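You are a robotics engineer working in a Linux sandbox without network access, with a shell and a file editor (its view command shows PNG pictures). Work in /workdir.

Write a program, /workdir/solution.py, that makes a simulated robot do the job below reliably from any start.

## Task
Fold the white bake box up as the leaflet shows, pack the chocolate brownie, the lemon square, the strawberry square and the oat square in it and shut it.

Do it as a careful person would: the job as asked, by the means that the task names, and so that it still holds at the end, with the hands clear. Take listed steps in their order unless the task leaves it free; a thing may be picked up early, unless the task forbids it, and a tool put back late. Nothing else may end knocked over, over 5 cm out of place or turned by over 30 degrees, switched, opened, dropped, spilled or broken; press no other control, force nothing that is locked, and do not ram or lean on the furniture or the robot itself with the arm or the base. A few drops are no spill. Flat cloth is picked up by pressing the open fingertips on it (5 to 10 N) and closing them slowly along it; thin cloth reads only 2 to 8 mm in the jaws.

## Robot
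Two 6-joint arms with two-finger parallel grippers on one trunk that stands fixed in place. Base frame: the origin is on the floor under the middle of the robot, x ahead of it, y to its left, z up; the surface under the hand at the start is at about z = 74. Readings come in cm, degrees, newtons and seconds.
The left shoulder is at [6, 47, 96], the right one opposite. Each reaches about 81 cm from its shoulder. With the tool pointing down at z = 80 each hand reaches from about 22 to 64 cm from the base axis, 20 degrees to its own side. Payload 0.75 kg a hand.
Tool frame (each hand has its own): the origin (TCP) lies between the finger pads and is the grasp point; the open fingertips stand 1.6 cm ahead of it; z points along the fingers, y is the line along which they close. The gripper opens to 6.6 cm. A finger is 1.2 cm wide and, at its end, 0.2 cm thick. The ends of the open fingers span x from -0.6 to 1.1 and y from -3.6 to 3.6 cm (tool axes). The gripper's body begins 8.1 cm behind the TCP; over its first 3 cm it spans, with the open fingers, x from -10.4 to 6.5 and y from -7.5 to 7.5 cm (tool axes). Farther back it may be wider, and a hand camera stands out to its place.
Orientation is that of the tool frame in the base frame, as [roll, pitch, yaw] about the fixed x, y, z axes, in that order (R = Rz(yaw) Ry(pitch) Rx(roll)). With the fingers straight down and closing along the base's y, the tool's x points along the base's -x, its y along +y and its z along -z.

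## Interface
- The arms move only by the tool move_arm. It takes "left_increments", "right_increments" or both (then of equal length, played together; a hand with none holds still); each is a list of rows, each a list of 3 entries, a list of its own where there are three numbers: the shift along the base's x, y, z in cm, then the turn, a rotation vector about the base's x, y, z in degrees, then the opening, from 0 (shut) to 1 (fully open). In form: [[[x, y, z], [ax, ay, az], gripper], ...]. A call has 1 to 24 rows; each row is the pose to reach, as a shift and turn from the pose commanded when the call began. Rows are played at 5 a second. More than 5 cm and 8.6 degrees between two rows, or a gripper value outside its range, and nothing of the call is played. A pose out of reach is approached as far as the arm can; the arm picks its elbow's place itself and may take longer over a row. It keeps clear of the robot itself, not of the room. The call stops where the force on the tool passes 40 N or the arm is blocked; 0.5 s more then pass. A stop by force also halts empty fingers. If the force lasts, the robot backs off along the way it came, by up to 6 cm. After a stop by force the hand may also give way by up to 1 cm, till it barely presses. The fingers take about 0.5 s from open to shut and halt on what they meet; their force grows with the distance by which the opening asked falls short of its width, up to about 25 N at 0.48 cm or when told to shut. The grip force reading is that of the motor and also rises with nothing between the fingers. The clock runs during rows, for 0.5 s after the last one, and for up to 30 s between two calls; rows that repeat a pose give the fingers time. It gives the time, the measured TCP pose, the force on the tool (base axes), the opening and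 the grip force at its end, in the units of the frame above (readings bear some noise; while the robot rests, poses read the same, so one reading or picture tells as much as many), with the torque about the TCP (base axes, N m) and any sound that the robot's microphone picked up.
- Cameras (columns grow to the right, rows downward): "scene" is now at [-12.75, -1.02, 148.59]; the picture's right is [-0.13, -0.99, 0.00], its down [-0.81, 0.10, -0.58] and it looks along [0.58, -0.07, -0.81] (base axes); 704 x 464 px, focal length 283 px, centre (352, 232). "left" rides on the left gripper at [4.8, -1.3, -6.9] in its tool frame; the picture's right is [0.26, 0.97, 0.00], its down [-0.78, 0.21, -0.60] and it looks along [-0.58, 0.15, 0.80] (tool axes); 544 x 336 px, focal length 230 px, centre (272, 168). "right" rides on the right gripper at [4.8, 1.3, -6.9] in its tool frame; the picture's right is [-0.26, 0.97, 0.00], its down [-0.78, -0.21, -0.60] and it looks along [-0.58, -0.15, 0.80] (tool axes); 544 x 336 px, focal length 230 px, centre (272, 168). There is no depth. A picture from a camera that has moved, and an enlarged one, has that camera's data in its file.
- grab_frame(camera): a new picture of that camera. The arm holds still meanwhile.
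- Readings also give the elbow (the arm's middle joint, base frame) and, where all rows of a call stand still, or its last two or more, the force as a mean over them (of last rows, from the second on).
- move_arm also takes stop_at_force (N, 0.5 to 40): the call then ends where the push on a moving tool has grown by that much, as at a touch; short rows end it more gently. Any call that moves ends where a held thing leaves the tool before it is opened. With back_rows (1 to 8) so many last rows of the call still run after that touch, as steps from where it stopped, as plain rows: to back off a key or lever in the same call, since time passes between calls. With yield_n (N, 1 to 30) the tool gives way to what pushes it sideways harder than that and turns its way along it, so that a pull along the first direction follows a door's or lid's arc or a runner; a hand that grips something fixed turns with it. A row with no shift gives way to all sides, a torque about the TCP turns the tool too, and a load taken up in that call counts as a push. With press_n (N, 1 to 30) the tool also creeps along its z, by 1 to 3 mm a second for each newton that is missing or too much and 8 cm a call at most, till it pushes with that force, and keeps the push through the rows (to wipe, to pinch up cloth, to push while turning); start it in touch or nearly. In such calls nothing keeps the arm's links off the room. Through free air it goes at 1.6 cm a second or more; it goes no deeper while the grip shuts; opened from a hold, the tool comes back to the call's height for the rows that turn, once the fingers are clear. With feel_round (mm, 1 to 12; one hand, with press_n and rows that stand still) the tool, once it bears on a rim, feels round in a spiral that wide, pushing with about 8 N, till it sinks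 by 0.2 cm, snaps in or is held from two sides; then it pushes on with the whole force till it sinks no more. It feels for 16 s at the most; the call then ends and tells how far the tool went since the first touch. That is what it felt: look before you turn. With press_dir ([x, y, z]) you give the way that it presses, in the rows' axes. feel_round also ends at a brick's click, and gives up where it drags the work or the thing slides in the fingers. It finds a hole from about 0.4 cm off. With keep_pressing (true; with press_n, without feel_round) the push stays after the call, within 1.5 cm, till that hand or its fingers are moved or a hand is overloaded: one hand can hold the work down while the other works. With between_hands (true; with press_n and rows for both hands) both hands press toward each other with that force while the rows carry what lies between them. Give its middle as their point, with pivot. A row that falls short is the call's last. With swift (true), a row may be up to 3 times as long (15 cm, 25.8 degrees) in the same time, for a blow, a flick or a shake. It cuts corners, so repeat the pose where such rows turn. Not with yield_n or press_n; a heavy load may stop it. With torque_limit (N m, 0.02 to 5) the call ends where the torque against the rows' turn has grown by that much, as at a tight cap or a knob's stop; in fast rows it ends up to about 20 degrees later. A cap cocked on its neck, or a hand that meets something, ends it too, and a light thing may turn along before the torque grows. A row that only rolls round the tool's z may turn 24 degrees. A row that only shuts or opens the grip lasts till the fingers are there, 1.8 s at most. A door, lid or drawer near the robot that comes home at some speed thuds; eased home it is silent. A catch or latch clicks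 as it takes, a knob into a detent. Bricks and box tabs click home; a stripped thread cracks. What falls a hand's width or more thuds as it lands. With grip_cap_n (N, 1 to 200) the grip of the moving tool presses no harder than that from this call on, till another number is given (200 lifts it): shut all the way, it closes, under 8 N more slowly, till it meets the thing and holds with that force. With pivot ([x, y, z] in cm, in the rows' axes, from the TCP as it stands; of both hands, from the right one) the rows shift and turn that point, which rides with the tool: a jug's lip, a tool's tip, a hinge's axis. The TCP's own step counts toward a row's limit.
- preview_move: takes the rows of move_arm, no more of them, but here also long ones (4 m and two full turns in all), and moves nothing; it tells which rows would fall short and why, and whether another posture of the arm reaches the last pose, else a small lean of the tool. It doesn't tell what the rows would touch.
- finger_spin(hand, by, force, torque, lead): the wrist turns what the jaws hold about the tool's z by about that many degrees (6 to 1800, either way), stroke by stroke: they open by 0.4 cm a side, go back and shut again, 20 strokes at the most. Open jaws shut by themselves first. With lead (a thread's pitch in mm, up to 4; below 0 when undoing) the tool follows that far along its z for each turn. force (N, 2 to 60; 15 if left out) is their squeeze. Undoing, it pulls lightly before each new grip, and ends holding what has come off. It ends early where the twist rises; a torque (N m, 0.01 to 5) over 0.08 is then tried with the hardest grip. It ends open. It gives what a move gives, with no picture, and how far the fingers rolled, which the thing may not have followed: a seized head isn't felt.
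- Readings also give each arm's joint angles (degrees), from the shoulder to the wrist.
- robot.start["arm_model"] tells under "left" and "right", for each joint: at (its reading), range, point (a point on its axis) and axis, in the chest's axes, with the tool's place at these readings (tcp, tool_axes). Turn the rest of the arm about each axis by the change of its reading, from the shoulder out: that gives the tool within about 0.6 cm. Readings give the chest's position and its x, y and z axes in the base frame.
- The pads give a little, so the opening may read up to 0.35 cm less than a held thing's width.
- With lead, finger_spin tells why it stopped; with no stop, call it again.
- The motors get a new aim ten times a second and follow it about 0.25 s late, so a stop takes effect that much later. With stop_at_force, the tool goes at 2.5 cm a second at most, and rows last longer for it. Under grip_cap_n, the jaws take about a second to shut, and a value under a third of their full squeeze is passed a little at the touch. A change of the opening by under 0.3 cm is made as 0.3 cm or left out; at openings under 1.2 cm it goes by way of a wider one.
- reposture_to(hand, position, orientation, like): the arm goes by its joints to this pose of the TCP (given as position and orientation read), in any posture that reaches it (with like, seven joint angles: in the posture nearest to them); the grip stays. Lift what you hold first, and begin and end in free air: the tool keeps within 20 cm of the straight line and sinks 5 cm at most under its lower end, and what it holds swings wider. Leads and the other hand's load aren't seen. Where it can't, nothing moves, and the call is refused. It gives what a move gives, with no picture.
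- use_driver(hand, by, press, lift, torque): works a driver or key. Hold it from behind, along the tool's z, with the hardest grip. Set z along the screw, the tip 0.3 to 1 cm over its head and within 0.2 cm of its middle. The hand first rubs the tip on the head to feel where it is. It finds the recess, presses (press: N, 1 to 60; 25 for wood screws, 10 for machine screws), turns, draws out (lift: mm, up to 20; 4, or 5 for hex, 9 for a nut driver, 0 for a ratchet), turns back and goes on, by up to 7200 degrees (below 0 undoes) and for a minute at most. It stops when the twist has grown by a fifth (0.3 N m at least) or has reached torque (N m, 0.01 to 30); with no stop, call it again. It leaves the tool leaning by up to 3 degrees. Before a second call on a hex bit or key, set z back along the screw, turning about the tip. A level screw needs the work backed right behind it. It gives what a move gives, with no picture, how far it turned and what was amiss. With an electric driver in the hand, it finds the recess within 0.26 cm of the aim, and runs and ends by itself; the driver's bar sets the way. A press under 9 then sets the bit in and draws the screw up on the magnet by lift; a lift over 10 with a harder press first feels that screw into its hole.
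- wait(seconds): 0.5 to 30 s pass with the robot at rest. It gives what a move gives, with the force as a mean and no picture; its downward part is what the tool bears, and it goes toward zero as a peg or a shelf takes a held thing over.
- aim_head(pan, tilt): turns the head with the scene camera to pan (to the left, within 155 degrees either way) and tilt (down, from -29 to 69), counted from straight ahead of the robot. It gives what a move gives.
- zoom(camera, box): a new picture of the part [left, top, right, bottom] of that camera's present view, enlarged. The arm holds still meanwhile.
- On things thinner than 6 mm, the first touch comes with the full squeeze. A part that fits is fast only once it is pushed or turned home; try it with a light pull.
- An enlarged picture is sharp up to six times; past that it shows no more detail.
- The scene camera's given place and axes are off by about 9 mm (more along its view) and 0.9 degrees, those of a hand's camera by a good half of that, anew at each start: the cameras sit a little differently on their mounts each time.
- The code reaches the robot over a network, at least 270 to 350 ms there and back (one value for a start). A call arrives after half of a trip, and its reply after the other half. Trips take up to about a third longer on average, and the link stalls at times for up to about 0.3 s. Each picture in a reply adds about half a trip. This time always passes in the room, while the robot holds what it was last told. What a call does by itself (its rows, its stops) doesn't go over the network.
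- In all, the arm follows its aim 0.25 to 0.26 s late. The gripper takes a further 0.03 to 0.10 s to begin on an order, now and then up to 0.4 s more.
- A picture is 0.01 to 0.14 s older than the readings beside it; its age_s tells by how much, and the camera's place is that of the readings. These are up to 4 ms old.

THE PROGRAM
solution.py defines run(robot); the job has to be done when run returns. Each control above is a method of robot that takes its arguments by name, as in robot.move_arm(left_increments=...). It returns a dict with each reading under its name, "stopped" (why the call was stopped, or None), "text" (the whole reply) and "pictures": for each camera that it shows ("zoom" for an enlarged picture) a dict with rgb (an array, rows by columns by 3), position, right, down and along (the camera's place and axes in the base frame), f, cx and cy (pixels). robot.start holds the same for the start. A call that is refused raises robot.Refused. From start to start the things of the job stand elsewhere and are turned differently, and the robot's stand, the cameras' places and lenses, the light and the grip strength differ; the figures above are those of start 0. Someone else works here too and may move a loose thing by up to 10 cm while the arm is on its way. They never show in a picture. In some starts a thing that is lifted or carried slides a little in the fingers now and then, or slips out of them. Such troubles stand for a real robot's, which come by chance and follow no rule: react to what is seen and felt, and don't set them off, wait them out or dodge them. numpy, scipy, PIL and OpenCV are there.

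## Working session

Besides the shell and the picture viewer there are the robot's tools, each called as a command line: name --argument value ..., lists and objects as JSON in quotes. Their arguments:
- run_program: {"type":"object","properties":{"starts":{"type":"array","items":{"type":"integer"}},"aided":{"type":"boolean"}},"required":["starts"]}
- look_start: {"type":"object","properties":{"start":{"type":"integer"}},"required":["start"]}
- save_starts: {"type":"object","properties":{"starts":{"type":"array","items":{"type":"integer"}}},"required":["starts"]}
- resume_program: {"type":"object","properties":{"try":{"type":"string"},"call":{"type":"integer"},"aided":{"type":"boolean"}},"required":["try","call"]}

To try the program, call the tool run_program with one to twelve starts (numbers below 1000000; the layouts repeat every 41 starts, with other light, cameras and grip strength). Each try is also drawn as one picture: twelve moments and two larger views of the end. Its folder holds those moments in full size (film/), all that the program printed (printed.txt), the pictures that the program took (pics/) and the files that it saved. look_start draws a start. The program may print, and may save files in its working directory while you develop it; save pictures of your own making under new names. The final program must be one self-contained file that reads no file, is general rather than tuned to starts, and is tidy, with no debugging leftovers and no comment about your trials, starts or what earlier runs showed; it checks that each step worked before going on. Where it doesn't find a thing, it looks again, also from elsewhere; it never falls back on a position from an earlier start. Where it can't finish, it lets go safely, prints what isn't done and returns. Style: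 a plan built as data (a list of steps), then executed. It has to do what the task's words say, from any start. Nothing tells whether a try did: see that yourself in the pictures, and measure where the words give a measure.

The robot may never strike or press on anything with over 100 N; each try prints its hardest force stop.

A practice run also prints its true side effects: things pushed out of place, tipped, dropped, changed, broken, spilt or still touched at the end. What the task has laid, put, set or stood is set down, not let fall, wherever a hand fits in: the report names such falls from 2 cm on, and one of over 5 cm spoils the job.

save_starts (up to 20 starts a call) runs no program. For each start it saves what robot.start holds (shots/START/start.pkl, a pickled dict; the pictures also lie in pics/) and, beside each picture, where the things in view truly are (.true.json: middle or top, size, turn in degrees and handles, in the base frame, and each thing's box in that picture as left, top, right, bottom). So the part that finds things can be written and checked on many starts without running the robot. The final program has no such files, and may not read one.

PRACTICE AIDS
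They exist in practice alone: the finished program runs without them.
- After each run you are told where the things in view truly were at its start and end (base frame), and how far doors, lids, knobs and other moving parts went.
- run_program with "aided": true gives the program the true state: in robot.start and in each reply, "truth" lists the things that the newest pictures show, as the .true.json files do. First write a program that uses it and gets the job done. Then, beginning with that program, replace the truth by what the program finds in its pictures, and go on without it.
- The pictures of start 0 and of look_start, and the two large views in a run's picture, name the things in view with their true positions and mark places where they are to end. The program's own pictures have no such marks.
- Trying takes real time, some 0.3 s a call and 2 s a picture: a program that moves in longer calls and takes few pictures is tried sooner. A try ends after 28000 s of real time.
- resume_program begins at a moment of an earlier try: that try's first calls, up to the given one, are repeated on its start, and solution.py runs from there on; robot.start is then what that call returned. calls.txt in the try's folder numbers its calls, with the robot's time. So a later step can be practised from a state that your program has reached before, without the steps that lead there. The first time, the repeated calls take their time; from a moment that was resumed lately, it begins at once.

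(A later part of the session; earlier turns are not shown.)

```bash
cd /workdir && cat src/g_lid.py src/h_pack.py; cat ld.py; cat mock.py
```

```text
# --------------------------------------------------------------------------
# The back wall and the lid
# --------------------------------------------------------------------------

def from_behind(bench, lean):
    return leaning(bench.way(0, 1), lean) @ pointing_down(bench.way(0, 1))


def on_flap(bench, lid, depth):
    """The shut fingers at the foot of the flap, that much deeper than touching it."""
    flap = bench.sight.fold("lid flap")
    beyond = (0.7 * cosine(flap) + CARD / 2) / sine(flap) + 0.15 - depth
    tip = bench.on("lid", PANELS["lid flap"].crease + [0, beyond, 0.7], {"back wall": 0, "lid": lid})[0]
    return Pose(tip, from_behind(bench, 51), 0.0)


def on_back(bench, name, radius, wall, lid, lean=51):
    """The shut fingers on the outside of the back wall or the lid."""
    spot = (0, PANELS[name].crease[1] + radius)
    pose = touching(bench, name, spot, {"back wall": wall, "lid": lid}, from_behind(bench, lean), 0)
    return pose.shifted(UP * max(0.0, TABLE + 0.7 - pose.tip[2]))


def on_hinge(bench, wall, force):
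    """The shut fingers in the corner under the lid's hinge, pushing along the back wall."""
    tip, axes = bench.on("back wall", PANELS["lid"].crease + [0, 0.3, 0.4], {"back wall": wall})
    return Pose(tip, from_behind(bench, 51), 0.0, push=-force * axes[:, 1])


def on_front(bench):
    """The right hand's fingertips on top of the front wall."""
    return Pose(bench.at(0, FRONT + 0.8, 5.6), leaning(bench.way(0, -1), 40) @ pointing_down(bench.way(1, 0)))


def hold_front_wall(bench):
    bench.hold_down("right", on_front(bench), 15)


def scoop_lid(bench, _):
    """Lift the lid by its flap until it is past upright, and let it back gently."""
    start = max(0.0, bench.sight.fold("lid"))
    before = on_flap(bench, start, -3.2)
    bench.approach("left", before.shifted(UP * 5))
    bench.expect_folding("lid", 100, ["back wall", "lid flap"])
    bench.move("left", before, hold=2)
    bench.home_in("left", 0.3)
    arc = [on_flap(bench, lid, 0.65) for lid in (*np.linspace(start, 100, 11), *range(90, 39, -10))]
    bench.move("left", *arc, on_flap(bench, 36, -2.5), step=1.5)


def raise_back_wall(bench, _):
    """Slide down the lid to its hinge, lift that off the table, then push the back wall upright."""
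    sight, wall = bench.sight, max(0.0, bench.sight.fold("back wall"))
    under = [on_back(bench, "lid", 13, wall, lid, 70) for lid in np.linspace(sight.fold("lid") - 19, 80 - wall, 5)]
    down = [on_back(bench, "lid", radius, wall, lid - wall, lean) for radius, lid, lean in ((8, 80, 60), (4, 78, 52), (1.6, 76, 51))]
    bench.approach("left", under[0].shifted(bench.way(0, 5)), 8)
    bench.expect_folding("back wall", 45, ["lid"])
    bench.move("left", *under, *down, on_hinge(bench, wall, 0).shifted(bench.way(0, 0.8)), step=1.5, hold=2)
    bench.home_in("left")
    lift = [on_hinge(bench, angle, 9) for angle in np.linspace(wall, 38, 7)]
    bench.move("left", on_hinge(bench, wall, 9), hold=3)
    bench.move("left", *lift, lift[-1], lift[-2], lift[-3], on_hinge(bench, 14, 4), step=0.5)
    bench.move("left", on_back(bench, "back wall", 3.8, 14, 50).shifted(bench.way(0, 3.5)), step=1)
    sight.expect_fold("lid", 55, 8)
    if bench.look() and sight.fold("back wall") < 7:
        raise Trouble("the back wall stayed down")
    bench.expect_folding("back wall", 90, ["lid", "lid flap"])
    push = [on_back(bench, "back wall", 3.8, angle, 50) for angle in range(18, 91, 12)]
    bench.move("left", *push, *push[:0:-1], push[1].shifted(bench.way(0, 8) + UP * 2), step=1.5)


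def at_front(bench, y, z):
    """The right hand's open fingers side by side, their foremost corners at a place over or before the box."""
    R = leaning(bench.way(0, -1), 38) @ pointing_down(bench.way(1, 0))
    return Pose(bench.at(0, y - 0.6 * cosine(38), z - 0.6 * sine(38)), R)


def tucking(bench, slope, flap, radius):
    """The same on the flap's face, where the lid and the flap point in these directions."""
    folds = {"back wall": 86, "lid": slope - 86, "lid flap": flap - slope}
    _, y, z = bench.within(bench.on("lid flap", PANELS["lid flap"].crease + [0, radius, -CARD / 2], folds)[0])
    return at_front(bench, y, max(z, 6.4))


def astride(bench, wall, lean, gap=FULL_GAP):
    """The left hand with its lower fingertip on the back wall."""
    tip = bench.on("back wall", PANELS["back wall"].crease + [0, 3.5, -CARD / 2], {"back wall": wall})[0]
    return Pose(tip, from_behind(bench, lean), gap, 1, push=0.11 * max(0, wall - 40) * bench.way(0, -1))


def bowing(bench, lid):
    """The same, bowed so far that the upper fingertip holds the lid at an angle."""
    return astride(bench, 89, 90 - lid + np.degrees(np.arcsin(1.75 * sine(lid) / FULL_GAP)))


def shutting_ease(bench):
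    return min(bench.ease("left", on_flap(bench, 0, -3.2), on_flap(bench, 100, 0), on_hinge(bench, 0, 0),
                          astride(bench, 70, 66), bowing(bench, 72), bowing(bench, 98)),
               bench.ease("right", on_front(bench), at_front(bench, -6.6, 6.4), at_front(bench, -14, 7)))


def shut_lid(bench, _):
    """The left hand brings the back wall up and the lid down; the right stops the box, then tucks the flap in."""
    sight, stop, wall = bench.sight, at_front(bench, FRONT - 0.15, 4.2), min(bench.sight.fold("back wall") - 6, 50)
    bench.approach("right", stop.shifted(bench.way(0, -1.5) + UP * 4), 9)
    bench.move("right", stop.shifted(bench.way(0, -1.5)), stop, hold=2)
    bench.home_in("right")
    first = on_back(bench, "back wall", 3.5, wall, 50)
    bench.approach("left", first.shifted(bench.way(0, 9) + UP * 3), 5)
    bench.move("left", first.shifted(bench.way(0, 2)), hold=2)
    bench.home_in("left", 0.3)
    bows, open_folds = {lid: bowing(bench, lid) for lid in (62, 72, 76, 80, 83, 87, 91, 95)}, sight.folds
    try:
        bench.move("left", first, on_back(bench, "back wall", 3.5, wall + 16, 50, 56), astride(bench, 66, 60, 0.0),
                   astride(bench, 70, 64, 0.0), step=1.5)
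        bench.move("left", astride(bench, 70, 66), astride(bench, 80, 62), astride(bench, 89, 56), bows[62], bows[72],
                   step=1.5, spin=4, jaw=1)
        bench.move("right", at_front(bench, -12, 4.5), at_front(bench, -12.5, 9.4), hold=2)
        sight.expect_place(sight.place + bench.way(0, -0.4), 0.3)
        for name, angle, spread in (("back wall", 88, 2), ("lid", 70, 4), ("lid flap", sight.fold("lid flap"), 4)):
            sight.expect_fold(name, angle, spread)
        bench.look()
        slope, flap = sight.fold("back wall") + sight.fold("lid"), sight.fold("lid flap")
        sight.expect_place(sight.place + bench.way(0, -0.3), 0.5)
        bench.move("right", tucking(bench, slope, slope + flap, 3.2).shifted(bench.way(0, -1.2)),
                   *[tucking(bench, slope, angle, 3.3) for angle in np.linspace(slope + flap, 262, 4)], step=0.8)
        for lid, sunk, radius in ((76, 2, 3.3), (80, 6, 3.0), (83, 10, 2.2)):
            bench.rig.move({"left": [bows[lid]], "right": [tucking(bench, slope + sunk, 268, radius)]}, spin=2, step=0.5)
        bench.move("right", at_front(bench, -8.2, 6.7), at_front(bench, -14, 7), step=1)
        bench.move("left", bows[87], bows[91], bows[95], spin=2, hold=2)
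        off = bows[95].but(push=np.zeros(3))
        bench.move("left", off.shifted(bench.way(0, 0.6) + UP * 0.6), off.shifted(bench.way(0, 2) + UP * 3), step=0.5)
    finally:
        bench.expect_either({"back wall": 88, "lid": 90, "lid flap": 88},
                            {name: open_folds[NUMBER[name]] + 5 for name in ("back wall", "lid", "lid flap")})


def press_lid(bench, _):
    """Press a lid whose flap is in, but that stands ajar, with a fingertip."""
    spot = bench.on("lid", PANELS["lid flap"].crease + [0, -2, -CARD / 2])[0]
    pose = Pose(spot, leaning(bench.way(0, 1), 15) @ pointing_down(bench.way(1, 0)), 0.0)
    bench.approach("left", pose.shifted(UP * 3))
    bench.sight.doubt(["back wall", "lid"], 4)
    bench.move("left", pose.but(tip=bench.at(0, -5.7, 5.3), push=-6 * UP), step=0.6, hold=3)
    bench.move("left", pose.shifted(UP * 3), step=0.6)


# --------------------------------------------------------------------------
# Packing
# --------------------------------------------------------------------------

SLOTS = [(3.1, 3.3), (-3.1, 3.3), (3.1, -2.9), (-3.1, -2.9)]
LEANS = [s * lean for lean in (1, 12, 20, 26, 31, 36, 41) for s in (-1, 1)]
CAKE_GRIP, SNUG, LOOSE = 4.0, CAKE_WIDTH - 1.0, CAKE_WIDTH + 0.5


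@dataclass(order=True)
class Way:
    """How a cake gets from one place to another: the same hand and lean at both keep it level."""
    merit: float
    hand: str
    lean: float
    closing_there: float
    closing_here: float


def cake_grip(middle, closing, lean, gap=FULL_GAP):
    """The fingers on two sides of a cake, leaning about the line along which they close."""
    R = turn(heading(closing), lean) @ pointing_down(heading(closing))
    return Pose(middle + 0.8 * R[:, 2] * [1, 1, 0] + UP * (0.45 + 0.6 * sine(abs(lean)) - CAKE_HEIGHT / 2), R, gap)


def grips(bench, cake, gap, neighbours):
    """For each hand and lean, how well the hand gets at a cake in a place, and along which bearing best."""
    def merit(hand, pose):
        over = pose.shifted(UP * 6)
        ease = bench.ease(hand, pose, over)
        if ease < 0:
            return ease
        return min(ease, 2 * bench.clearance(hand, pose, fingers=True), 2 * bench.clearance(hand, over),
                   *(0.5 + 2 * neighbour.gap_to(finger_points(pose)).min() for neighbour in neighbours))

    return {(hand, lean): max((merit(hand, cake_grip(cake.middle, cake.yaw + k, lean, gap)), cake.yaw + k)
                              for k in range(0, 360, 90)) for hand in SIDE for lean in LEANS}


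def best_way(there, here):
    return max(Way(min(there[key][0], here[key][0]) - abs(key[1]) / 300, *key, there[key][1], here[key][1]) for key in there)


def in_slot(bench, slot):
    return Cake(bench.at(*slot, CARD + CAKE_HEIGHT / 2), bench.sight.place[2])


def in_tray(bench, cake):
    return outside(cake.outline(), bench.sight.place, 8.3).max() < 0


def cakes_packed(bench):
    return sum(in_tray(bench, cake) for cake in bench.cakes.values())


def packing_ways(bench):
    """For each cake that is not yet in a slot, the slot that it is best given and the way there."""
    slots, loose = [in_slot(bench, slot) for slot in SLOTS], []
    for cake in bench.cakes.values():
        taken = [slot for slot in slots if outside(cake.outline(), slot.place, CAKE_WIDTH / 2).max() < 0.8]
        slots = [slot for slot in slots if slot not in taken]
        loose += [] if taken else [cake]
    taking = [grips(bench, cake, FULL_GAP, bench.beside(cake)) for cake in loose]
    laying = [grips(bench, slot, LOOSE, [cake for cake in bench.cakes.values() if cake not in loose]) for slot in slots]
    ways = [[best_way(there, here) for here in laying] for there in taking]
    order = max(permutations(range(len(slots)), len(loose)),
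                key=lambda order: sum(np.sqrt(max(row[k].merit, 0)) for row, k in zip(ways, order)))
    return [(cake, slots[k], row[k]) for cake, row, k in zip(loose, ways, order)]


def relays(bench, cake, slot):
    """The ways to free spots on the slate from which a cake can get to its slot, best first."""
    there, here, options = grips(bench, cake, FULL_GAP, bench.beside(cake)), grips(bench, slot, LOOSE, []), []
    for along in range(-12, 13, 3):
        spot = Cake(np.array([*placed(np.array([0, along]), bench.slate), TABLE + SLATE_HEIGHT + CAKE_HEIGHT / 2]), bench.slate[2])
        if all(np.linalg.norm(spot.middle - other.middle) > 7 for other in bench.cakes.values()):
            between = grips(bench, spot, FULL_GAP, bench.beside(cake))
            way = best_way(there, between)
            options.append((cake, spot, replace(way, merit=min(way.merit, best_way(between, here).merit))))
    return sorted((option for option in options if option[2].merit > 0), key=lambda option: option[2], reverse=True)


@cache
def place_for_packing(bench):
    def merit(place):
        with bench.supposing(place, {"back wall": 38, "lid": 50}):
            ease = shutting_ease(bench)
            return ease if ease < 0.2 else min(ease, 0.6) + sum(np.sqrt(max(way.merit, 0)) for _, _, way in packing_ways(bench))

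    return max((bench.clear_of_slate((max(x, bench.near_edge + 8.5), y, 0), ((-9, -10.5), (9, 0)))
                for x in (31, 35, 39) for y in (4, 8)), key=merit)


def holds_cake(arm):
    return SNUG + 0.12 < arm.width < CAKE_WIDTH + 0.2


def take_cake(bench, cake, way):
    """Look at a cake from just above, grip it lightly and lift it."""
    hand = way.hand
    bench.travel(hand, cake_grip(cake.middle, way.closing_there, way.lean).shifted(UP * 7))
    seen = fit_cake(bench.sight, bench.rig.shot(hand), bench.white[hand], cake.middle, 1.8)
    if seen.fit < 0.7 * cake.fit or np.linalg.norm(seen.middle - cake.middle) > 1.5:
        raise Trouble("a cake is not where it was")
    pose = cake_grip(seen.middle, way.closing_there + (seen.yaw - way.closing_there + 45) % 90 - 45, way.lean)
    bench.move(hand, pose.shifted(UP * 2.4), hold=2)
    bench.home_in(hand)
    bench.move(hand, pose, step=1.2, hold=2)
    bench.home_in(hand, 0.25)
    bench.move(hand, pose.but(gap=LOOSE + 0.2), hold=0)
    bench.move(hand, pose.but(gap=SNUG), hold=4, grip_cap_n=CAKE_GRIP)
    if not holds_cake(bench.arms[hand]):
        raise Trouble("the grip missed a cake")
    bench.move(hand, pose.but(gap=SNUG).shifted(UP), step=1)
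    return pose.but(gap=LOOSE)


def lay_cake(bench, hand, pose):
    """Carry a cake low, over the other cakes and the box's walls, and set it down."""
    held = pose.but(gap=SNUG).shifted(UP * 0.2)
    under = 0.45 + 0.6 * np.hypot(*pose.R[:2, 2])

    def height(point):
        return under + np.interp(outside(point, bench.sight.place, 8.8), [5, 8], [5.9, 3.9])

    bench.travel(hand, held.shifted(UP * (TABLE + height(held.tip) - held.tip[2])), height)
    bench.home_in(hand, 0.3)
    if not holds_cake(bench.arms[hand]):
        raise Trouble("a cake has slipped out")
    bench.move(hand, held.shifted(UP * 2.3), step=1.5, hold=2)
    bench.home_in(hand)
    bench.move(hand, held, step=0.8, hold=2)
    bench.home_in(hand)
    bench.move(hand, held.but(gap=pose.gap), hold=3)
    from_lid = bench.way(0, min(0.0, -7 - bench.within(pose.tip)[1]))
    bench.move(hand, pose.shifted(UP * 2), pose.shifted(UP * 6), pose.shifted(UP * 7 + from_lid), step=2)


def pack_cake(bench, _):
    """Move the first cake that has a way to a free slot there, or else move one nearer on the slate."""
    ways = packing_ways(bench)
    free = [(cake, slot, way) for cake, slot, way in ways
            if all(other.gap_to(slot.outline()).min() > 0.2 for other in bench.beside(cake))]
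    moves = [move for move in free if move[2].merit > 0] \
        or [move for cake, slot, _ in free for move in relays(bench, cake, slot)]
    if not moves:
        raise Trouble("no hand can take a cake to the box")
    cake, goal, way = moves[0]
    taken = take_cake(bench, cake, way)
    try:
        lay_cake(bench, way.hand, cake_grip(goal.middle, way.closing_here, way.lean, LOOSE))
    except Trouble:
        if holds_cake(bench.arms[way.hand]):
            lay_cake(bench, way.hand, taken)
        raise
import pickle,sys,types,numpy as np,os
os.makedirs('/tmp/mock',exist_ok=True); src=open('/workdir/solution.py').read(); os.chdir('/tmp/mock')
M=types.ModuleType('sol'); sys.modules['sol']=M; exec(compile(src,'/workdir/solution.py','exec'),M.__dict__)
globals().update({k:v for k,v in vars(M).items() if not k.startswith('__') and k!='print'})
class R0:
    def __init__(s,n=4): s.start=pickle.load(open(f'/workdir/shots/{n}/start.pkl','rb'))
def bench(place,folds={},n=4):
    B=Bench(R0(n)); B.sight.expect_place(place,.1)
    for k in PANELS:
        if AB(k) in folds: B.sight.expect_fold(k,folds[AB(k)],.1)
    return B
TRAY=dict(ls=89,rs=89,lfe=88,rfe=88,lbe=91,rbe=91,fw=89,wt=86,iw=93)
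import json,glob
def things(n):
    T=json.load(open(glob.glob(f'/workdir/shots/{n}/pics/*scene.true.json')[0])); T=T if isinstance(T,list) else T['things']
    return {t['name']:t for t in T}
def kept(f):
    D=pickle.load(open(f,'rb')); d=D['shot']; s=Shot.__new__(Shot); vars(s).update(d)
    if 'png' in d: s.rgb=cv2.imdecode(d['png'],1)
    s.white,s.card=whiteness(s.rgb); s.blocked=np.zeros(s.card.shape,np.uint8)
    S=Sight(); S.x,S.P=D['x'].copy(),D['P'].copy(); S.D=D; return s,S,D['truth']

def overlay(S,s,x=None):
    x=S.x if x is None else x; im=s.rgb[...,::-1].copy(); im[s.blocked>0]//=2; ev=S.evidence(s,x); uv=S.outline(s,*S.eye(s,x),x[S.PART['folds']])[1]
    for (u,v),e in zip(uv,ev):
        if e==e: cv2.circle(im,(int(u*8),int(v*8)),10,(0,255*float(e),255*float(1-e)),-1,cv2.LINE_AA,3)
    return im
def mont(ims,c=2,k=1):
    H=max(i.shape[0] for i in ims); W=max(i.shape[1] for i in ims); ims=[cv2.copyMakeBorder(i,0,H-i.shape[0],0,W-i.shape[1],0) for i in ims]; ims+=[ims[0]*0]*(-len(ims)%c)
    cv2.imwrite('/tmp/m.png',cv2.resize(np.vstack([np.hstack(ims[i:i+c]) for i in range(0,len(ims),c)]),None,fx=k,fy=k,interpolation=cv2.INTER_AREA))
def layout(n):
    T={}
    for f in glob.glob(f'/workdir/shots/{n}/pics/*.true.json'):
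        for t in json.load(open(f))['things']: T[t['name']]=t
    if 'slate board' not in T:
        c=np.array([t['centre'] for k,t in T.items() if k in TINTS]); d=np.linalg.svd(c-c.mean(0))[2][0]
        T['slate board']=dict(centre=[*c.mean(0)[:2].round(1),74.6],yaw=round(bearing(d)+90))
    return T
"""kinematic dry run of the whole plan: python3 mock.py start"""
import sys,glob,json
from ld import *
n=int(sys.argv[1]); T=layout(n); LIM={}
def flag(kind,v):
    k=(M.DEV['k'],kind)
    if v<min(0,LIM.get(k,9)):
        fr=sys._getframe(1)
        while fr.f_code.co_name in('move','<lambda>','_','play','act','call','f','move_arm','<listcomp>'): fr=fr.f_back
        WHO[k]=fr.f_code.co_name+'<'+fr.f_back.f_code.co_name+(str(np.degrees(RB.q[kind.split()[0]]).round()) if 'joint' in kind else '')
    LIM[k]=min(LIM.get(k,9),v)
WHO={}
class Robot:
    class Refused(Exception): pass
    def __init__(s):
        s.start=pickle.load(open(f'/workdir/shots/{n}/start.pkl','rb')); s.start.pop('truth',0); S=Sight(); s.arms={h:Arm(h,S,s.start) for h in SIDE}
        s.pose={h:forward(h,a.q_read) for h,a in s.arms.items()}; s.q={h:a.q_read for h,a in s.arms.items()}; s.g={h:1 for h in SIDE}
    def reply(s):
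        r=dict(stopped=None,text='time')
        for h,(p,R) in s.pose.items():
            q=s.q[h]=inverse(h,p,R,s.q[h])
            r.update({h+'_position':list(p),h+'_orientation':list(Rotation.from_matrix(R).as_euler('xyz',degrees=True)),h+'_joint angles':list(np.degrees(np.insert(q,2,0))),h+'_width':s.g[h]*6.6,h+'_gripper_force':0,h+'_ft_force':[0,0,18],h+'_torque':[0,0,0]})
        return r
    def move_arm(s,**k):
        B=M.DEV['B']
        for h in SIDE:
            rows=k.get(h+'_increments')
            if rows:
                assert len(rows)<=24; p,R=s.pose[h]
                for d,a,g in rows:
                    s.pose[h]=(p+d,rotation(np.radians(a))@R); s.g[h]=g; q=s.q[h]=inverse(h,*s.pose[h],s.q[h])
                    flag(h+' joint',np.degrees(min(*(q-JOINT_LOW),*(JOINT_HIGH-q)))); flag(h+' reach',.05-np.linalg.norm(forward(h,q)[0]-s.pose[h][0]))
        r=s.reply()
        for h,a in B.arms.items():
            if h+'_increments' in k:
                p,R=forward(h,a.q_wanted)
                r.update({h+'_position':list(p),h+'_orientation':list(Rotation.from_matrix(R).as_euler('xyz',degrees=True)),h+'_width':4.3 if a.wanted.gap==SNUG else a.wanted.opening})
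        if k.get('grip_cap_n')==6: r['text']+='\nheard: click, click'
        return r
    def reposture_to(s,hand,position,orientation,like=None): s.pose[hand]=(np.array(position),Rotation.from_euler('xyz',orientation,degrees=True).as_matrix()); return s.reply()
    def aim_head(s,**k): return s.reply()
    def grab_frame(s,camera): return dict(text='',pictures={camera:s.start['pictures'][camera]})
    def zoom(s,camera,box): return dict(text='',pictures={'zoom':s.start['pictures']['scene']})
@patch(Arm,'command_for')
def _(old,arm,po):
    c=old(arm,po); B=M.DEV['B']; h=arm.hand; k=M.DEV['k']
    if k>1:
        flag(h+' room',B.room(h,po)+2)
        if k not in(18,19,21): flag(h+' box',B.clearance(h,po,[M.DEV.get('moving','')]))
        a,b=(arm_spheres(x,y.q_wanted,y.wanted.opening) for x,y in B.arms.items()); flag('apart',(np.linalg.norm(a[:,None,:3]-b[:,:3],axis=2)-a[:,None,3]-b[:,3]).min())
        pts=finger_points(po); flag(h+' slate',np.maximum(outside(pts,B.slate,SLATE_HALF),pts[:,2]-75.2).min()-.2*(k!=20))
        if k!=20: flag(h+' cake',min(c.gap_to(pts).min() for c in B.cakes.values())-.5)
        if 'travel' in [sys._getframe(i).f_code.co_name for i in range(2,8)]: flag(h+' travel',B.clearance(h,po,fingers=True)-.2)
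    return c
CAKES={k:Cake(np.array(T[k]['centre']),T[k]['yaw'],.8) for k in TINTS}
def survey(B,_):
    b=T['white bake box']; B.sight.expect_place([*b['centre'][:2],b['yaw']],.1); B.white=dict.fromkeys(['left','right',None]); B.overview=B.rig.shot()
    sl=T['slate board']; B.slate=np.array([*sl['centre'][:2],sl['yaw']])
    B.near_edge={3:29.5}.get(n,17); B.far_edge=max(LEAFLET_FOOT,B.corners()[:,0].max()-5)
M.survey=survey
Bench.find_cakes=lambda B:setattr(B,'cakes',dict(CAKES))
Sight.evidence=lambda S,shot,x:np.ones(50)
Sight.block_arms=lambda S,shot:None
def look(B):
    S=B.sight
    if len(B.guesses)>1: [S.expect_fold(k,v,.1) for k,v in B.guesses[0].items()]
    B.guesses=[{}]
    for k,v in M.DEV.pop('ends',{}).items(): S.expect_fold(k,v,.1)
    S.expect_place(S.place,.1); S.doubt(PANELS,.1); return True
Bench.look=look
@patch(Bench,'expect_folding')
def _(old,B,name,goal,nb):
    a=B.sight.fold(name); M.DEV['moving']=name; M.DEV.setdefault('ends',{})[name]=max(a,min(a+50,springs_back_to(goal)-{'back wall':7}.get(name,0),{'left side':84,'right side':84}.get(name,99))); old(B,name,goal,nb)
M.fit_cake=lambda S,shot,w,middle,reach:min(CAKES.values(),key=lambda c:np.linalg.norm(c.middle-middle))
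tk,ly=M.take_cake,M.lay_cake
def take(B,cake,way): M.DEV['cake']=[k for k,c in CAKES.items() if c is cake][0]; log('  take',M.DEV['cake'],way); PK.append('%s%s%d:%.2f'%(M.DEV['cake'][0],way.hand[0].upper(),way.lean,way.merit)); return tk(B,cake,way)
def lay(B,h,pose):
    ly(B,h,pose); m=pose.tip-.8*pose.R[:,2]*[1,1,0]; m[2]=74+B.base_height(m)+1; CAKES[M.DEV['cake']]=Cake(m,bearing(pose.R[:,1]),.8)
M.take_cake,M.lay_cake=take,lay; PK=[]; PL=[]
br=M.bring
def bring_(B,goal):
    t='%.0f,%.0f,%.0f'%tuple(goal)
    if t not in PL[-1:]: PL.append(t)
    br(B,goal)
M.bring=bring_
RB=Robot(); M.run(RB); sys.stdout.write('%d %s | %s | %s\n'%(n,' '.join(PL),' '.join(PK),'; '.join('%d %s %.1f %s'%(*k,v,WHO[k]) for k,v in LIM.items() if v<0)))
```

```bash
cd /workdir && cut -c1-170 runs/087_start4/log.txt
```

```text
== 0 find the flat box call 0 t0
  10 see 0.81 at 34.1,5.7,-35 box -0.1,1.4,1.2
  67 see 0.81 at 33.6,7.0,-35 box 0.4,0.1,0.6
== 1 find the cakes call 67 t126
  cakes cho 53.3,-15.1,8 f0.62 (0.7,-0.0) lem 55.0,-23.1,1 f0.87 (0.6,-0.1) str 54.8,-31.3,4 f0.60 (0.8,-0.1) oat 56.4,-39.3,4 f0.75 (0.7,-0.2) slate [ 54.5 -27.    4. ] 
  74 see 0.81  box 0.4,0.1,0.6
== 2 crease the right side call 74 t132
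  81 see 0.97 at 38.7,23.5,-4 box 0.4,0.1,-0.1
  88 see 0.98 at 38.2,24.9,-1 box 0.4,0.2,-0.5
  103 see 0.98  box 0.3,0.1,-0.3 f=3 rs=6
  119 see 0.96 at 37.7,25.0,-1 box 0.3,0.2,-0.1 rs=28 rfe=-3(0?) rbe=-2(0)
  134 see 0.96 at 36.4,25.1,0 box 0.3,0.1,-0.4 rs=37 rbe=-1
== 3 crease the left side call 134 t271
  141 see 0.96 at 38.4,25.0,-0 box 0.3,0.2,0.5
  158 see 0.93 at 39.6,25.0,0 box 0.3,0.1,-0.1 f=7 ls=12
  173 see 0.91  box 0.3,0.1,-0.1 ls=33
  188 see 0.92 at 40.2,24.9,1 box 0.3,0.1,0.2 ls=52
== 4 stand the right side up call 188 t394
  195 see 0.92 at 38.7,25.0,1 box 0.4,0.2,0.1
  209 see 0.88 at 38.1,25.1,2 box 0.4,0.2,-0.4 f=10 rs=75 rfe=-1
  218 see 0.88 at 37.9,25.2,3 box 0.3,0.1,-0.2 rs=81 rfe=-2 rbe=-3
  227 see 0.91 at 37.6,25.2,4 box 0.4,0.2,-0.0 rs=83 rfe=-5 rbe=-5
== 5 stand the left side up call 227 t508
  237 see 0.92 at 38.7,25.0,2 box 0.4,0.2,-0.0
  !! 247 stopped in row 14 (left hand): the force on the tool passed its limit at 42 N (the readings are from after the
  253 see 0.94 at 41.1,24.8,-2 box 0.3,0.1,-0.2 ls=76
  263 see 0.94 at 38.9,25.0,0 box 0.3,0.2,-0.0 f=14
  !! 276 stopped in row 12 (left hand): the force on the tool passed its limit at 43 N (the readings are from after the
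  282 see 0.95 at 40.5,24.8,-3 box 0.3,0.2,0.1 ls=80
  292 see 0.94 at 38.5,25.0,-1 box 0.3,0.2,0.4
  !! 307 stopped in row 12 (left hand): the force on the tool passed its limit at 48 N (the readings are from after the
  313 see 0.95 at 40.1,24.7,-4 box 0.3,0.2,-0.4 f=17 ls=82
== 6 turn the left back ear in call 313 t721
  323 see 0.95 at 38.3,25.1,-2 box 0.3,0.1,-0.4
  341 see 0.94  box 0.3,0.2,-0.0 lbe=42
  348 see 0.94  box 0.3,0.1,0.0 f=21 ls=78 lbe=92
== 7 turn the right back ear in call 348 t816
  355 see 0.94  box 0.3,0.1,-0.0 rbe=44
  362 see 0.94  box 0.3,0.1,-0.1 f=24 rs=79 rbe=93
== 8 turn the left front ear in call 362 t870
  371 see 0.95  box 0.3,0.1,0.0 ls=83 lfe=43
  380 see 0.95  box 0.3,0.1,0.1 ls=77 lfe=86
== 9 turn the right front ear in call 380 t930
  389 see 0.98  box 0.3,0.1,0.1 rs=85 rfe=45
  398 see 0.97  box 0.3,0.0,0.1 rs=79 rfe=85
== 10 crease the inner wall call 398 t988
  417 see 0.98 at 38.3,25.6,-2 box 0.3,0.1,0.4 wt=3(0?) iw=10(14?)
  432 see 0.98 at 38.3,26.9,-3 box 0.3,0.1,-0.1 wt=7(0?) iw=20(27?)
  439 see 0.97 at 38.4,25.2,-1 box 0.3,0.0,-0.4
  454 see 0.97 at 38.3,25.8,-1 box 0.3,0.0,0.6 wt=11(1?) iw=31(40?)
  469 see 0.98  box 0.2,0.0,0.4 iw=40(50?)
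  485 see 0.96  box 0.3,0.0,0.2 wt=13(1?) iw=74(84?)
  501 see 0.97  box 0.3,0.0,0.1 wt=10(1?) iw=80(86?)
  517 see 0.97  box 0.3,0.0,-0.0 wt=8(2?) iw=84(88?)
== 11 raise the front wall call 517 t1282
  530 see 0.98 at 38.1,27.1,0 box 0.3,0.0,-0.0 fw=13(15?)
  537 see 0.98 at 38.1,25.2,-1 box 0.3,0.0,0.3
  550 see 0.98 at 38.0,26.1,-1 box 0.3,0.0,0.4 fw=23(26?)
  563 see 0.98  box 0.2,0.1,0.3 fw=43(45?) iw=81(85?)
  576 see 0.98  box 0.3,-0.0,0.2 f=27 fw=46 iw=79(82?)
== 12 square the right side call 576 t1435
  583 see 0.98 at 38.0,25.1,-2 box 0.3,0.0,0.0
  593 see 0.98  box 0.3,0.0,0.2 rs=85
== 13 square the left side call 593 t1472
  603 see 0.98  box 0.3,0.1,-0.3 ls=83
== 14 roll the inner wall into its slots call 603 t1496
  611 see 0.92 at 35.0,15.6,7 box 0.3,0.1,0.4
  620 see 0.92 at 34.7,14.6,8 box 0.3,0.0,0.1 f=31
  !! 633 right hand out of reach, approached as far as the arm can: row 12 (row 12: the arm would meet the other arm; s
PRINT roll the inner wall into its slots: a move ended early (out of reach)
  !! 634 left hand out of reach, approached as far as the arm can: row 1 (row 1: the arm would meet the other arm; shor
  644 see 0.92  box 0.3,0.0,0.3 fw=42(47?) wt=27(1?) iw=62(82?)
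  691 see 0.81 at 34.1,16.5,10 box 0.3,0.1,0.3 fw=46(49?) wt=23(2?) iw=71(89?) ls=87(82?)
  700 see 0.91 at 34.9,14.6,9 box 0.3,0.1,-0.1 wt=22(2?) ls=83
  !! 731 heard: click, click
  738 see 0.90  box 0.3,0.1,-0.2 fw=88 wt=86(81?) iw=93(98?) ls=89 rs=89
== 15 turn the left lid wing in call 738 t1841
  746 see 0.87 at 39.8,15.0,3 box 0.4,0.0,-0.3
  754 see 0.93 at 39.8,14.9,2 box 0.3,0.1,0.3
  !! 765 stopped in row 2 (left hand): the force on the tool passed its limit at 48 N (the readings are from after the 
  771 see 0.92 at 40.6,14.8,1 box 0.3,0.1,-0.0 llw=22
  786 see 0.91  box 0.3,0.1,-0.2 llw=52
  804 see 0.92 at 41.4,14.7,1 box 0.3,0.1,0.1 llw=76
  812 see 0.91 at 40.0,14.9,1 box 0.3,0.1,0.1
  829 see 0.92  box 0.3,0.1,-0.1 llw=98
== 16 turn the right lid wing in call 829 t2038
  845 see 0.92 at 39.8,14.9,2 box 0.3,0.1,0.1 rlw=9
  860 see 0.91 at 39.3,14.8,4 box 0.4,0.0,0.4 f=34 llw=100(96) rlw=29(31)
  875 see 0.96 at 38.6,14.5,7 box 0.3,0.1,-0.5 llw=100(95) rlw=42
  883 see 0.92 at 39.9,14.9,3 box 0.4,0.1,0.1 bw=-3(-0?) lid=3(-0) llw=100(95) rlw=41
  891 see 0.91 at 39.6,15.0,1 box 0.4,0.1,0.2 f=38 lid=3(0) llw=100(95) rlw=39(42)
  909 see 0.91  box 0.4,0.1,0.1 lid=3(0) llw=100(95) rlw=70(74)
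  926 see 0.91  box 0.3,0.1,0.1 lid=3(0) llw=100(95) rlw=90(94)
  943 see 0.91  box 0.3,0.0,0.1 lid=3(0) lf=3(0) llw=100(95) rlw=96(99)
== 17 turn the lid flap in call 943 t2295
  953 see 0.91 at 38.9,14.4,1 box 0.4,0.1,-0.1 f=41 lid=3(0) lf=5(0) llw=100(95) rlw=96(99)
  963 see 0.91 at 38.9,13.5,1 box 0.3,0.0,-0.1 lid=3(0) lf=5(0) llw=100(95) rlw=96(99)
  971 see 0.91 at 39.6,14.8,1 box 0.3,0.1,0.2 lid=3(-0) lf=5(0) llw=100(95) rlw=96(99)
  981 see 0.91 at 39.6,13.9,1 box 0.3,0.1,-0.0 lid=3(0) lf=5(0) llw=100(95) rlw=96(99)
  !! 991 stopped in row 2 (left hand): the force on the tool passed its limit at 45 N (the readings are from after the 
  996 see 0.91 at 39.9,12.4,1 box 0.3,0.0,-0.3 lid=3(0) lf=24(21) llw=100(95) rlw=96(99)
  1004 see 0.91 at 39.7,14.8,1 box 0.4,0.0,-0.5 f=45 lid=3(0) lf=26(21) llw=100(95)
  1017 see 0.91  box 0.3,0.0,0.6 lid=3(0) lf=49(54) llw=100(95) rlw=96(99)
  1031 see 0.90  box 0.4,0.0,0.3 lid=3(0) lf=54(56) llw=100(95) rlw=96(99)
== 18 crease the lid call 1031 t2483
  1040 see 0.96 at 32.6,4.6,3 box 0.4,0.1,-0.3 lid=3(-0) llw=100(95)
  1049 see 0.96 at 31.5,4.1,2 box 0.3,0.1,0.3 f=49 lid=3(0) llw=99(95)
  1063 see 0.98  box 0.3,0.1,-0.3 wt=86(81) iw=94(98) bw=-0 lid=41 lf=56 lfe=87(91) rfe=86(91) rlw=99
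== 19 raise the back wall call 1063 t2563
  1071 see 0.98  box 0.4,0.1,-0.3 wt=86(81) iw=93(98) bw=14 lid=52 lfe=87(91) rfe=86(91)
  1074 see 0.98  box 0.3,0.1,-0.0 wt=86(81) iw=93(98) bw=33 lid=48 lfe=87(91) rfe=86(91)
== 20 pack the cakes call 1074 t2607
  1101 see 0.60 at 30.1,5.1,2 box 0.3,0.1,-0.1 lid=49(44)
  cakes cho 5.3,2.0,2 f0.79 (0.3,0.1) lem 54.9,-23.1,1 f0.88 (0.7,-0.1) str 54.8,-31.3,4 f0.60 (0.8,-0.1) oat 56.4,-39.3,4 f0.75 (0.7,-0.2) slate [ 54.5 -27.    4. ] edge
  1127 see 0.63  box 0.3,0.0,-0.1 lid=49(44)
  cakes cho -3.5,3.3,4 f0.98 (0.7,0.1) lem 54.9,-23.1,1 f0.88 (0.7,-0.1) str 54.8,-31.3,4 f0.60 (0.8,-0.1) oat 56.4,-39.3,4 f0.75 (0.7,-0.2) slate [ 54.5 -27.    4. ] edg
  1150 see 0.71  box 0.3,0.0,-0.0 bw=30 lid=49(44)
  cakes cho -3.5,3.3,4 f0.95 (0.6,0.1) lem 3.0,3.3,2 f0.79 (0.4,0.1) str 54.8,-31.3,6 f0.59 (0.8,-0.1) oat 56.4,-39.3,4 f0.74 (0.7,-0.2) slate [ 54.5 -27.    4. ] edge 17
PRINT pack the cakes: the grip missed a cake
  1167 see 0.87  box 0.3,0.1,0.0
  cakes cho -3.5,3.3,4 f0.94 (0.6,0.1) lem 1.4,3.4,1 f0.46 (2.0,0.1) str 53.0,-25.6,5 f0.63 (0.7,-0.1) oat 56.4,-39.3,4 f0.74 (0.7,-0.2) slate [ 54.5 -27.    4. ] edge 17
PRINT pack the cakes: a cake is not where it was
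  1179 see 0.93  box 0.3,0.1,-0.0 lid=45
  cakes cho -3.5,3.4,4 f0.94 (0.7,0.1) lem 3.1,3.4,2 f0.79 (0.4,0.1) str 53.0,-25.6,5 f0.63 (0.7,-0.1) oat 56.4,-39.3,4 f0.75 (0.7,-0.2) slate [ 54.5 -27.    4. ] edge 17
  1203 see 0.93  box 0.3,0.1,-0.0
  cakes cho -3.5,3.4,4 f0.95 (0.6,0.1) lem 3.0,3.4,2 f0.80 (0.4,0.1) str 2.8,-2.8,2 f0.58 (0.7,0.0) oat 56.4,-39.3,4 f0.74 (0.7,-0.2) slate [ 54.5 -27.    4. ] edge 17.0
  1226 see 0.93  box 0.3,0.2,-0.1 f=46
  cakes cho -3.5,3.4,4 f0.93 (0.6,0.1) lem -0.7,3.4,2 f0.48 (4.1,0.2) str 3.2,-2.8,2 f0.64 (0.3,0.1) oat -3.5,-2.9,2 f0.63 (0.8,0.1) slate [ 54.5 -27.    4. ] edge 17.0
== 21 shut the lid call 1232 t2869
  1242 see 0.85  box 0.3,0.1,-0.0 wt=85(80) iw=93(98) bw=90 lid=72
  1252 see 0.79  box 0.3,0.1,-0.2 bw=88 lid=83(92?) lf=80(88?)
== 22 press the lid home call 1252 t2931
  1260 see 0.79  box 0.3,0.1,-0.1 bw=94(87?) lf=79(86?)
PRINT The box is folded, packed and shut.
end call 1260 t2944
```

```bash
cd /workdir && cut -c1-170 runs/087_start0/log.txt; echo; cut -c1-170 runs/087_start3/log.txt
```

```text
== 0 find the flat box call 0 t0
  9 see 0.92 at 34.9,17.3,-17 box 1.0,0.4,-0.1
  63 see 0.92 at 35.5,17.6,-18 box 0.4,0.1,0.6
== 1 find the cakes call 63 t109
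  cakes cho 61.9,50.7,22 f0.34 (-6.6,-70.2) lem 46.9,-17.2,64 f0.85 (0.5,0.0) str 39.5,-13.4,71 f0.72 (0.6,0.0) oat 31.7,-11.2,66 f0.89 (0.5,0.1) slate [ 42.5 -15.   68. 
  70 see 0.92  box 0.4,0.1,0.5
== 2 crease the right side call 70 t115
  77 see 0.97 at 38.4,24.5,-3 box 0.3,0.1,0.2
  84 see 0.97 at 38.3,25.0,-2 box 0.4,0.1,0.6
  98 see 0.97  box 0.4,0.2,0.1 rs=8
  116 see 0.97 at 37.3,25.1,-1 box 0.3,0.2,0.0 rs=31(29?) rfe=-3(0?) rbe=-2(0)
  131 see 0.93  box 0.3,0.2,-0.1 rs=52(55?) rfe=1 rbe=0
== 3 crease the left side call 131 t243
  138 see 0.94 at 38.2,25.0,-1 box 0.4,0.1,0.2
  151 see 0.92 at 39.7,25.0,-1 box 0.4,0.1,0.6 ls=6
  166 see 0.90  box 0.3,0.1,-0.3 ls=28
  181 see 0.89 at 40.3,25.0,-0 box 0.4,0.1,0.4 ls=47
== 4 stand the right side up call 181 t354
  188 see 0.88 at 38.7,25.1,0 box 0.4,0.2,-0.2
  204 see 0.86 at 38.4,25.3,1 box 0.3,0.1,0.5 rs=75
  213 see 0.87 at 38.2,25.4,2 box 0.3,0.1,-0.1 rs=81 rfe=-3 rbe=-3
  222 see 0.89  box 0.3,0.1,0.6 rs=83 rfe=-5 rbe=-6
== 5 stand the left side up call 222 t466
  !! 227 stopped in row 16 (left hand): the force on the tool passed its limit at 41 N (the readings are from after the
  233 see 0.94 at 39.8,25.0,-2 box 0.4,0.1,0.2 ls=77 lfe=-2
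  242 SEE FAILED  box 4.8,-0.3,-1.8 ls=85(76)
  248 see 0.95 at 44.2,24.5,-4 box 0.4,0.2,-0.0 ls=77
  255 see 0.94 at 39.3,25.1,-1 box 0.3,0.2,-0.3
  !! 267 stopped in row 13 (left hand): the force on the tool passed its limit at 48 N (the readings are from after the
  273 see 0.92 at 41.6,24.9,-5 box 0.3,0.2,0.0 f=5 ls=81
  283 see 0.94 at 38.5,25.2,-2 box 0.3,0.1,-0.1
  !! 299 stopped in row 12 (left hand): the force on the tool passed its limit at 49 N (the readings are from after the
  305 see 0.94 at 40.7,24.6,-6 box 0.3,0.2,-0.3
== 6 turn the left back ear in call 305 t677
  315 see 0.95 at 38.4,25.1,-3 box 0.3,0.2,0.0 f=9
  322 see 0.94 at 38.4,25.2,-2 box 0.2,0.2,-0.2
  340 see 0.94  box 0.3,0.2,-0.0 lbe=37
  347 see 0.94  box 0.3,0.1,-0.2 lbe=93
== 7 turn the right back ear in call 347 t786
  354 see 0.94  box 0.3,0.1,-0.2 rbe=41
  361 see 0.95  box 0.3,0.1,-0.2 f=12 rs=80 rbe=92
== 8 turn the left front ear in call 361 t836
  370 see 0.95  box 0.3,0.1,-0.1 lfe=46
  379 see 0.95  box 0.3,0.1,-0.2 ls=76 lfe=86
== 9 turn the right front ear in call 379 t894
  388 see 0.97  box 0.3,0.1,-0.1 rs=85 rfe=45
  397 see 0.97  box 0.3,0.0,-0.1 rs=80 rfe=84
== 10 crease the inner wall call 397 t948
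  413 see 0.97 at 38.2,25.8,-2 box 0.3,0.0,-0.0 iw=5(2?)
  428 see 0.97 at 38.2,26.6,-2 box 0.3,0.0,0.4 wt=-2 iw=8(4?)
  435 see 0.96 at 38.1,25.3,-1 box 0.3,0.1,0.5
  450 see 0.96 at 38.1,26.4,-2 box 0.3,0.0,-0.3
  464 see 0.97 at 38.0,27.3,-2 box 0.3,0.1,-0.3 wt=-4(0?) iw=11(5?)
  471 see 0.97 at 38.0,25.3,-1 box 0.3,0.1,0.2
  484 see 0.97 at 38.0,26.4,-1 box 0.3,0.1,0.3
  501 see 0.97 at 37.9,27.3,-2 box 0.2,0.1,-0.2 wt=0 iw=18
  508 see 0.97 at 38.1,25.2,-1 box 0.3,0.1,-0.1
  525 see 0.97 at 38.8,25.9,-2 box 0.3,-0.0,0.2 wt=3(0?) iw=23(26?) rs=85
  541 see 0.97 at 38.6,26.6,-3 box 0.3,0.0,0.6 wt=7(1?) iw=33(38?)
  548 see 0.97 at 38.5,25.1,-1 box 0.3,0.1,0.5
  563 see 0.97  box 0.3,-0.0,0.6 f=9 wt=9(1?) iw=40(46?)
PRINT Stopped at 'crease the inner wall': its tries are used up. Not done: crease the inner wall; raise the front wall; square the right side; square the left side; roll 
end call 563 t1293

== 0 find the flat box call 0 t0
  9 see 0.99 at 47.9,26.8,-15 box -0.2,-0.3,-0.7
  65 see 0.99 at 48.1,26.4,-16 box -0.4,0.1,0.0
== 1 find the cakes call 65 t115
  cakes cho 40.0,-22.7,76 f0.76 (-1.0,0.3) lem 41.7,-14.5,69 f0.95 (-1.2,0.2) str 44.8,-6.7,76 f0.81 (-1.2,0.1) oat 46.4,1.4,72 f0.90 (-1.2,-0.0) slate [22. 13.  0.] edge
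  72 see 0.98  box -0.4,0.1,0.0
== 2 crease the right side call 72 t122
  79 see 0.98 at 44.6,25.7,-5 box -0.4,0.1,-0.1
  86 see 0.98 at 44.5,25.7,-3 box -0.4,0.0,0.2
  93 see 0.98  box -0.5,0.0,0.1
  100 see 0.98 at 44.7,25.6,-2 box -0.4,0.1,-0.1
  114 see 0.99 at 43.2,25.7,-3 box -0.4,0.1,0.1 rs=11
  121 see 0.98 at 43.9,25.5,-4 box -0.4,0.0,0.2
  128 see 0.99 at 44.5,25.5,-2 box -0.5,0.0,0.1
  145 see 0.98 at 43.1,25.9,-3 box -0.4,0.1,-0.1 rs=33 rfe=-3(0?) rbe=-2(0?)
  152 see 0.98 at 44.0,25.4,-4 box -0.4,0.0,0.6
  159 see 0.97 at 44.3,25.4,-2 box -0.4,0.0,0.3
  174 see 0.96 at 42.7,25.5,-2 box -0.4,0.1,0.1 f=3 rs=44(48?) rfe=-0 rbe=0
== 3 crease the left side call 174 t359
  181 see 0.97 at 43.9,25.3,-4 box -0.4,0.1,0.5
  188 see 0.96 at 44.4,25.3,-3 box -0.4,0.1,-0.2
  195 see 0.97 at 44.6,25.3,-2 box -0.5,0.1,0.6
  209 see 0.95 at 45.7,25.2,-3 box -0.4,0.1,0.5 ls=10
  225 see 0.93  box -0.4,0.0,0.6 ls=29
  240 see 0.93 at 46.3,25.1,-5 box -0.4,0.1,0.2 ls=50
== 4 stand the right side up call 240 t500
  247 see 0.93 at 44.9,25.3,-2 box -0.4,0.1,-0.1
  !! 255 stopped in row 4 (right hand): the force on the tool passed its limit at 40 N (the readings are from after the
PRINT stand the right side up: a move ended early (stopped in row 4 (right hand): the force on the tool passed its limit at 40 N (the readings are from after the stop); t
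  261 see 0.94  box -0.4,0.1,-0.1
  275 SEE FAILED  box -7.9,-0.4,12.9 rs=69(24)
  281 see 0.86 at 37.5,24.9,11 box -0.5,0.0,0.3 rs=57(24?)
  288 see 0.91 at 43.6,25.3,-3 box -0.5,0.1,-0.2
  295 see 0.91 at 44.4,25.3,-3 box -0.5,0.0,0.6
  302 see 0.91 at 44.6,25.3,-2 box -0.4,0.0,-0.2
  316 see 0.88 at 43.3,25.4,2 box -0.4,0.1,0.1 rs=76 rbe=-1
  326 see 0.88 at 44.5,25.3,-2 box -0.4,0.1,0.5
  344 see 0.88 at 43.8,25.4,1 box -0.4,0.0,0.3 rs=81
== 5 stand the left side up call 344 t778
  353 see 0.93 at 44.8,25.3,-2 box -0.5,0.1,-0.3 ls=80 lfe=-7 lbe=-7
  362 see 0.93 at 45.3,25.2,-3 box -0.4,0.1,-0.2 f=6 ls=86 lfe=-14 lbe=-13
== 6 turn the left back ear in call 362 t859
  369 see 0.93  box -0.4,0.1,-0.1 lbe=45
  378 see 0.93  box -0.5,0.1,0.0 ls=82 lbe=92
== 7 turn the right back ear in call 378 t924
  387 see 0.93  box -0.5,0.1,-0.0 rbe=45
  396 see 0.94  box -0.5,0.1,-0.0 rs=77 rbe=92
== 8 turn the left front ear in call 396 t995
  405 SEE FAILED  box 2.3,0.4,-8.0 ls=82(86) lfe=21(17)
  411 see 0.95 at 48.2,25.5,-12 box -0.5,0.1,0.5 ls=87 lfe=17
  418 see 0.94 at 44.6,25.3,-5 box -0.5,0.1,0.6
  425 see 0.95 at 44.5,25.3,-2 box -0.5,0.0,0.3 wt=3(0?)
  440 SEE FAILED  box 2.9,0.5,-9.7 lfe=36(17)
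  446 see 0.95 at 47.9,25.8,-12 box -0.5,0.0,-0.1 lfe=17
  453 see 0.95 at 44.3,25.4,-5 box -0.5,0.0,0.0 f=9
  460 see 0.94 at 44.6,25.3,-3 box -0.5,0.1,0.6
  467 see 0.94 at 44.8,25.3,-1 box -0.5,0.1,0.0
  481 see 0.94 at 45.7,25.5,-4 box -0.5,-0.0,-0.2 wt=4(0) lfe=47
  490 see 0.94 at 46.0,25.5,-5 box -0.5,0.1,-0.3 wt=4(0) ls=80 lfe=87(85)
== 9 turn the right front ear in call 490 t1288
  500 see 0.94 at 44.7,25.3,-2 box -0.5,0.0,0.1
  517 see 0.98 at 44.3,25.5,-1 box -0.5,-0.0,-0.2 wt=4(0) rs=83 rfe=46
  528 see 0.98  box -0.5,-0.0,-0.2 wt=4(-0) rs=75 rfe=89
== 10 crease the inner wall call 528 t1415
  546 see 0.98 at 44.5,27.0,-0 box -0.5,0.1,0.4 wt=0 iw=2
  553 see 0.98 at 44.6,25.4,-0 box -0.5,0.0,0.4
  !! 561 stopped in row 5 (left hand): the force on the tool passed its limit at 44 N (the readings are from after the 
PRINT crease the inner wall: a move ended early (stopped in row 5 (left hand): the force on the tool passed its limit at 44 N (the readings are from after the stop); the 
  567 see 0.98  box -0.5,0.0,0.4 wt=-2 iw=4(0?)
  !! 575 stopped in row 6 (left hand): the force on the tool passed its limit at 54 N (the readings are from after the 
PRINT crease the inner wall: a move ended early (stopped in row 6 (left hand): the force on the tool passed its limit at 54 N (the readings are from after the stop); the 
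  581 see 0.98  box -0.5,0.0,0.4 wt=-4(-0?) iw=7(0?)
  !! 589 stopped in row 6 (left hand): the force on the tool passed its limit at 52 N (the readings are from after the 
PRINT crease the inner wall: a move ended early (stopped in row 6 (left hand): the force on the tool passed its limit at 52 N (the readings are from after the stop); the 
  595 see 0.98  box -0.5,0.0,0.4 wt=-6(-0?) iw=9(0?)
  !! 603 stopped in row 6 (left hand): the force on the tool passed its limit at 54 N (the readings are from after the 
PRINT crease the inner wall: a move ended early (stopped in row 6 (left hand): the force on the tool passed its limit at 54 N (the readings are from after the stop); the 
  609 see 0.98  box -0.5,0.0,0.4
  !! 617 stopped in row 5 (left hand): the force on the tool passed its limit at 45 N (the readings are from after the 
PRINT crease the inner wall: a move ended early (stopped in row 5 (left hand): the force on the tool passed its limit at 45 N (the readings are from after the stop); the 
  623 see 0.98  box -0.5,0.0,0.4 wt=-8(-0?) iw=10(0?)
  !! 631 stopped in row 7 (left hand): the force on the tool passed its limit at 50 N (the readings are from after the 
PRINT crease the inner wall: a move ended early (stopped in row 7 (left hand): the force on the tool passed its limit at 50 N (the readings are from after the stop); the 
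  637 see 0.98  box -0.5,0.0,0.4
  !! 645 stopped in row 5 (left hand): the force on the tool passed its limit at 50 N (the readings are from after the 
PRINT crease the inner wall: a move ended early (stopped in row 5 (left hand): the force on the tool passed its limit at 50 N (the readings are from after the stop); the 
  651 see 0.98  box -0.5,0.0,0.4
  !! 659 stopped in row 5 (left hand): the force on the tool passed its limit at 48 N (the readings are from after the 
PRINT crease the inner wall: a move ended early (stopped in row 5 (left hand): the force on the tool passed its limit at 48 N (the readings are from after the stop); the 
  665 see 0.98  box -0.5,0.0,0.4
PRINT Stopped at 'crease the inner wall': its tries are used up. Not done: crease the inner wall; raise the front wall; square the right side; square the left side; roll 
end call 665 t1641
```

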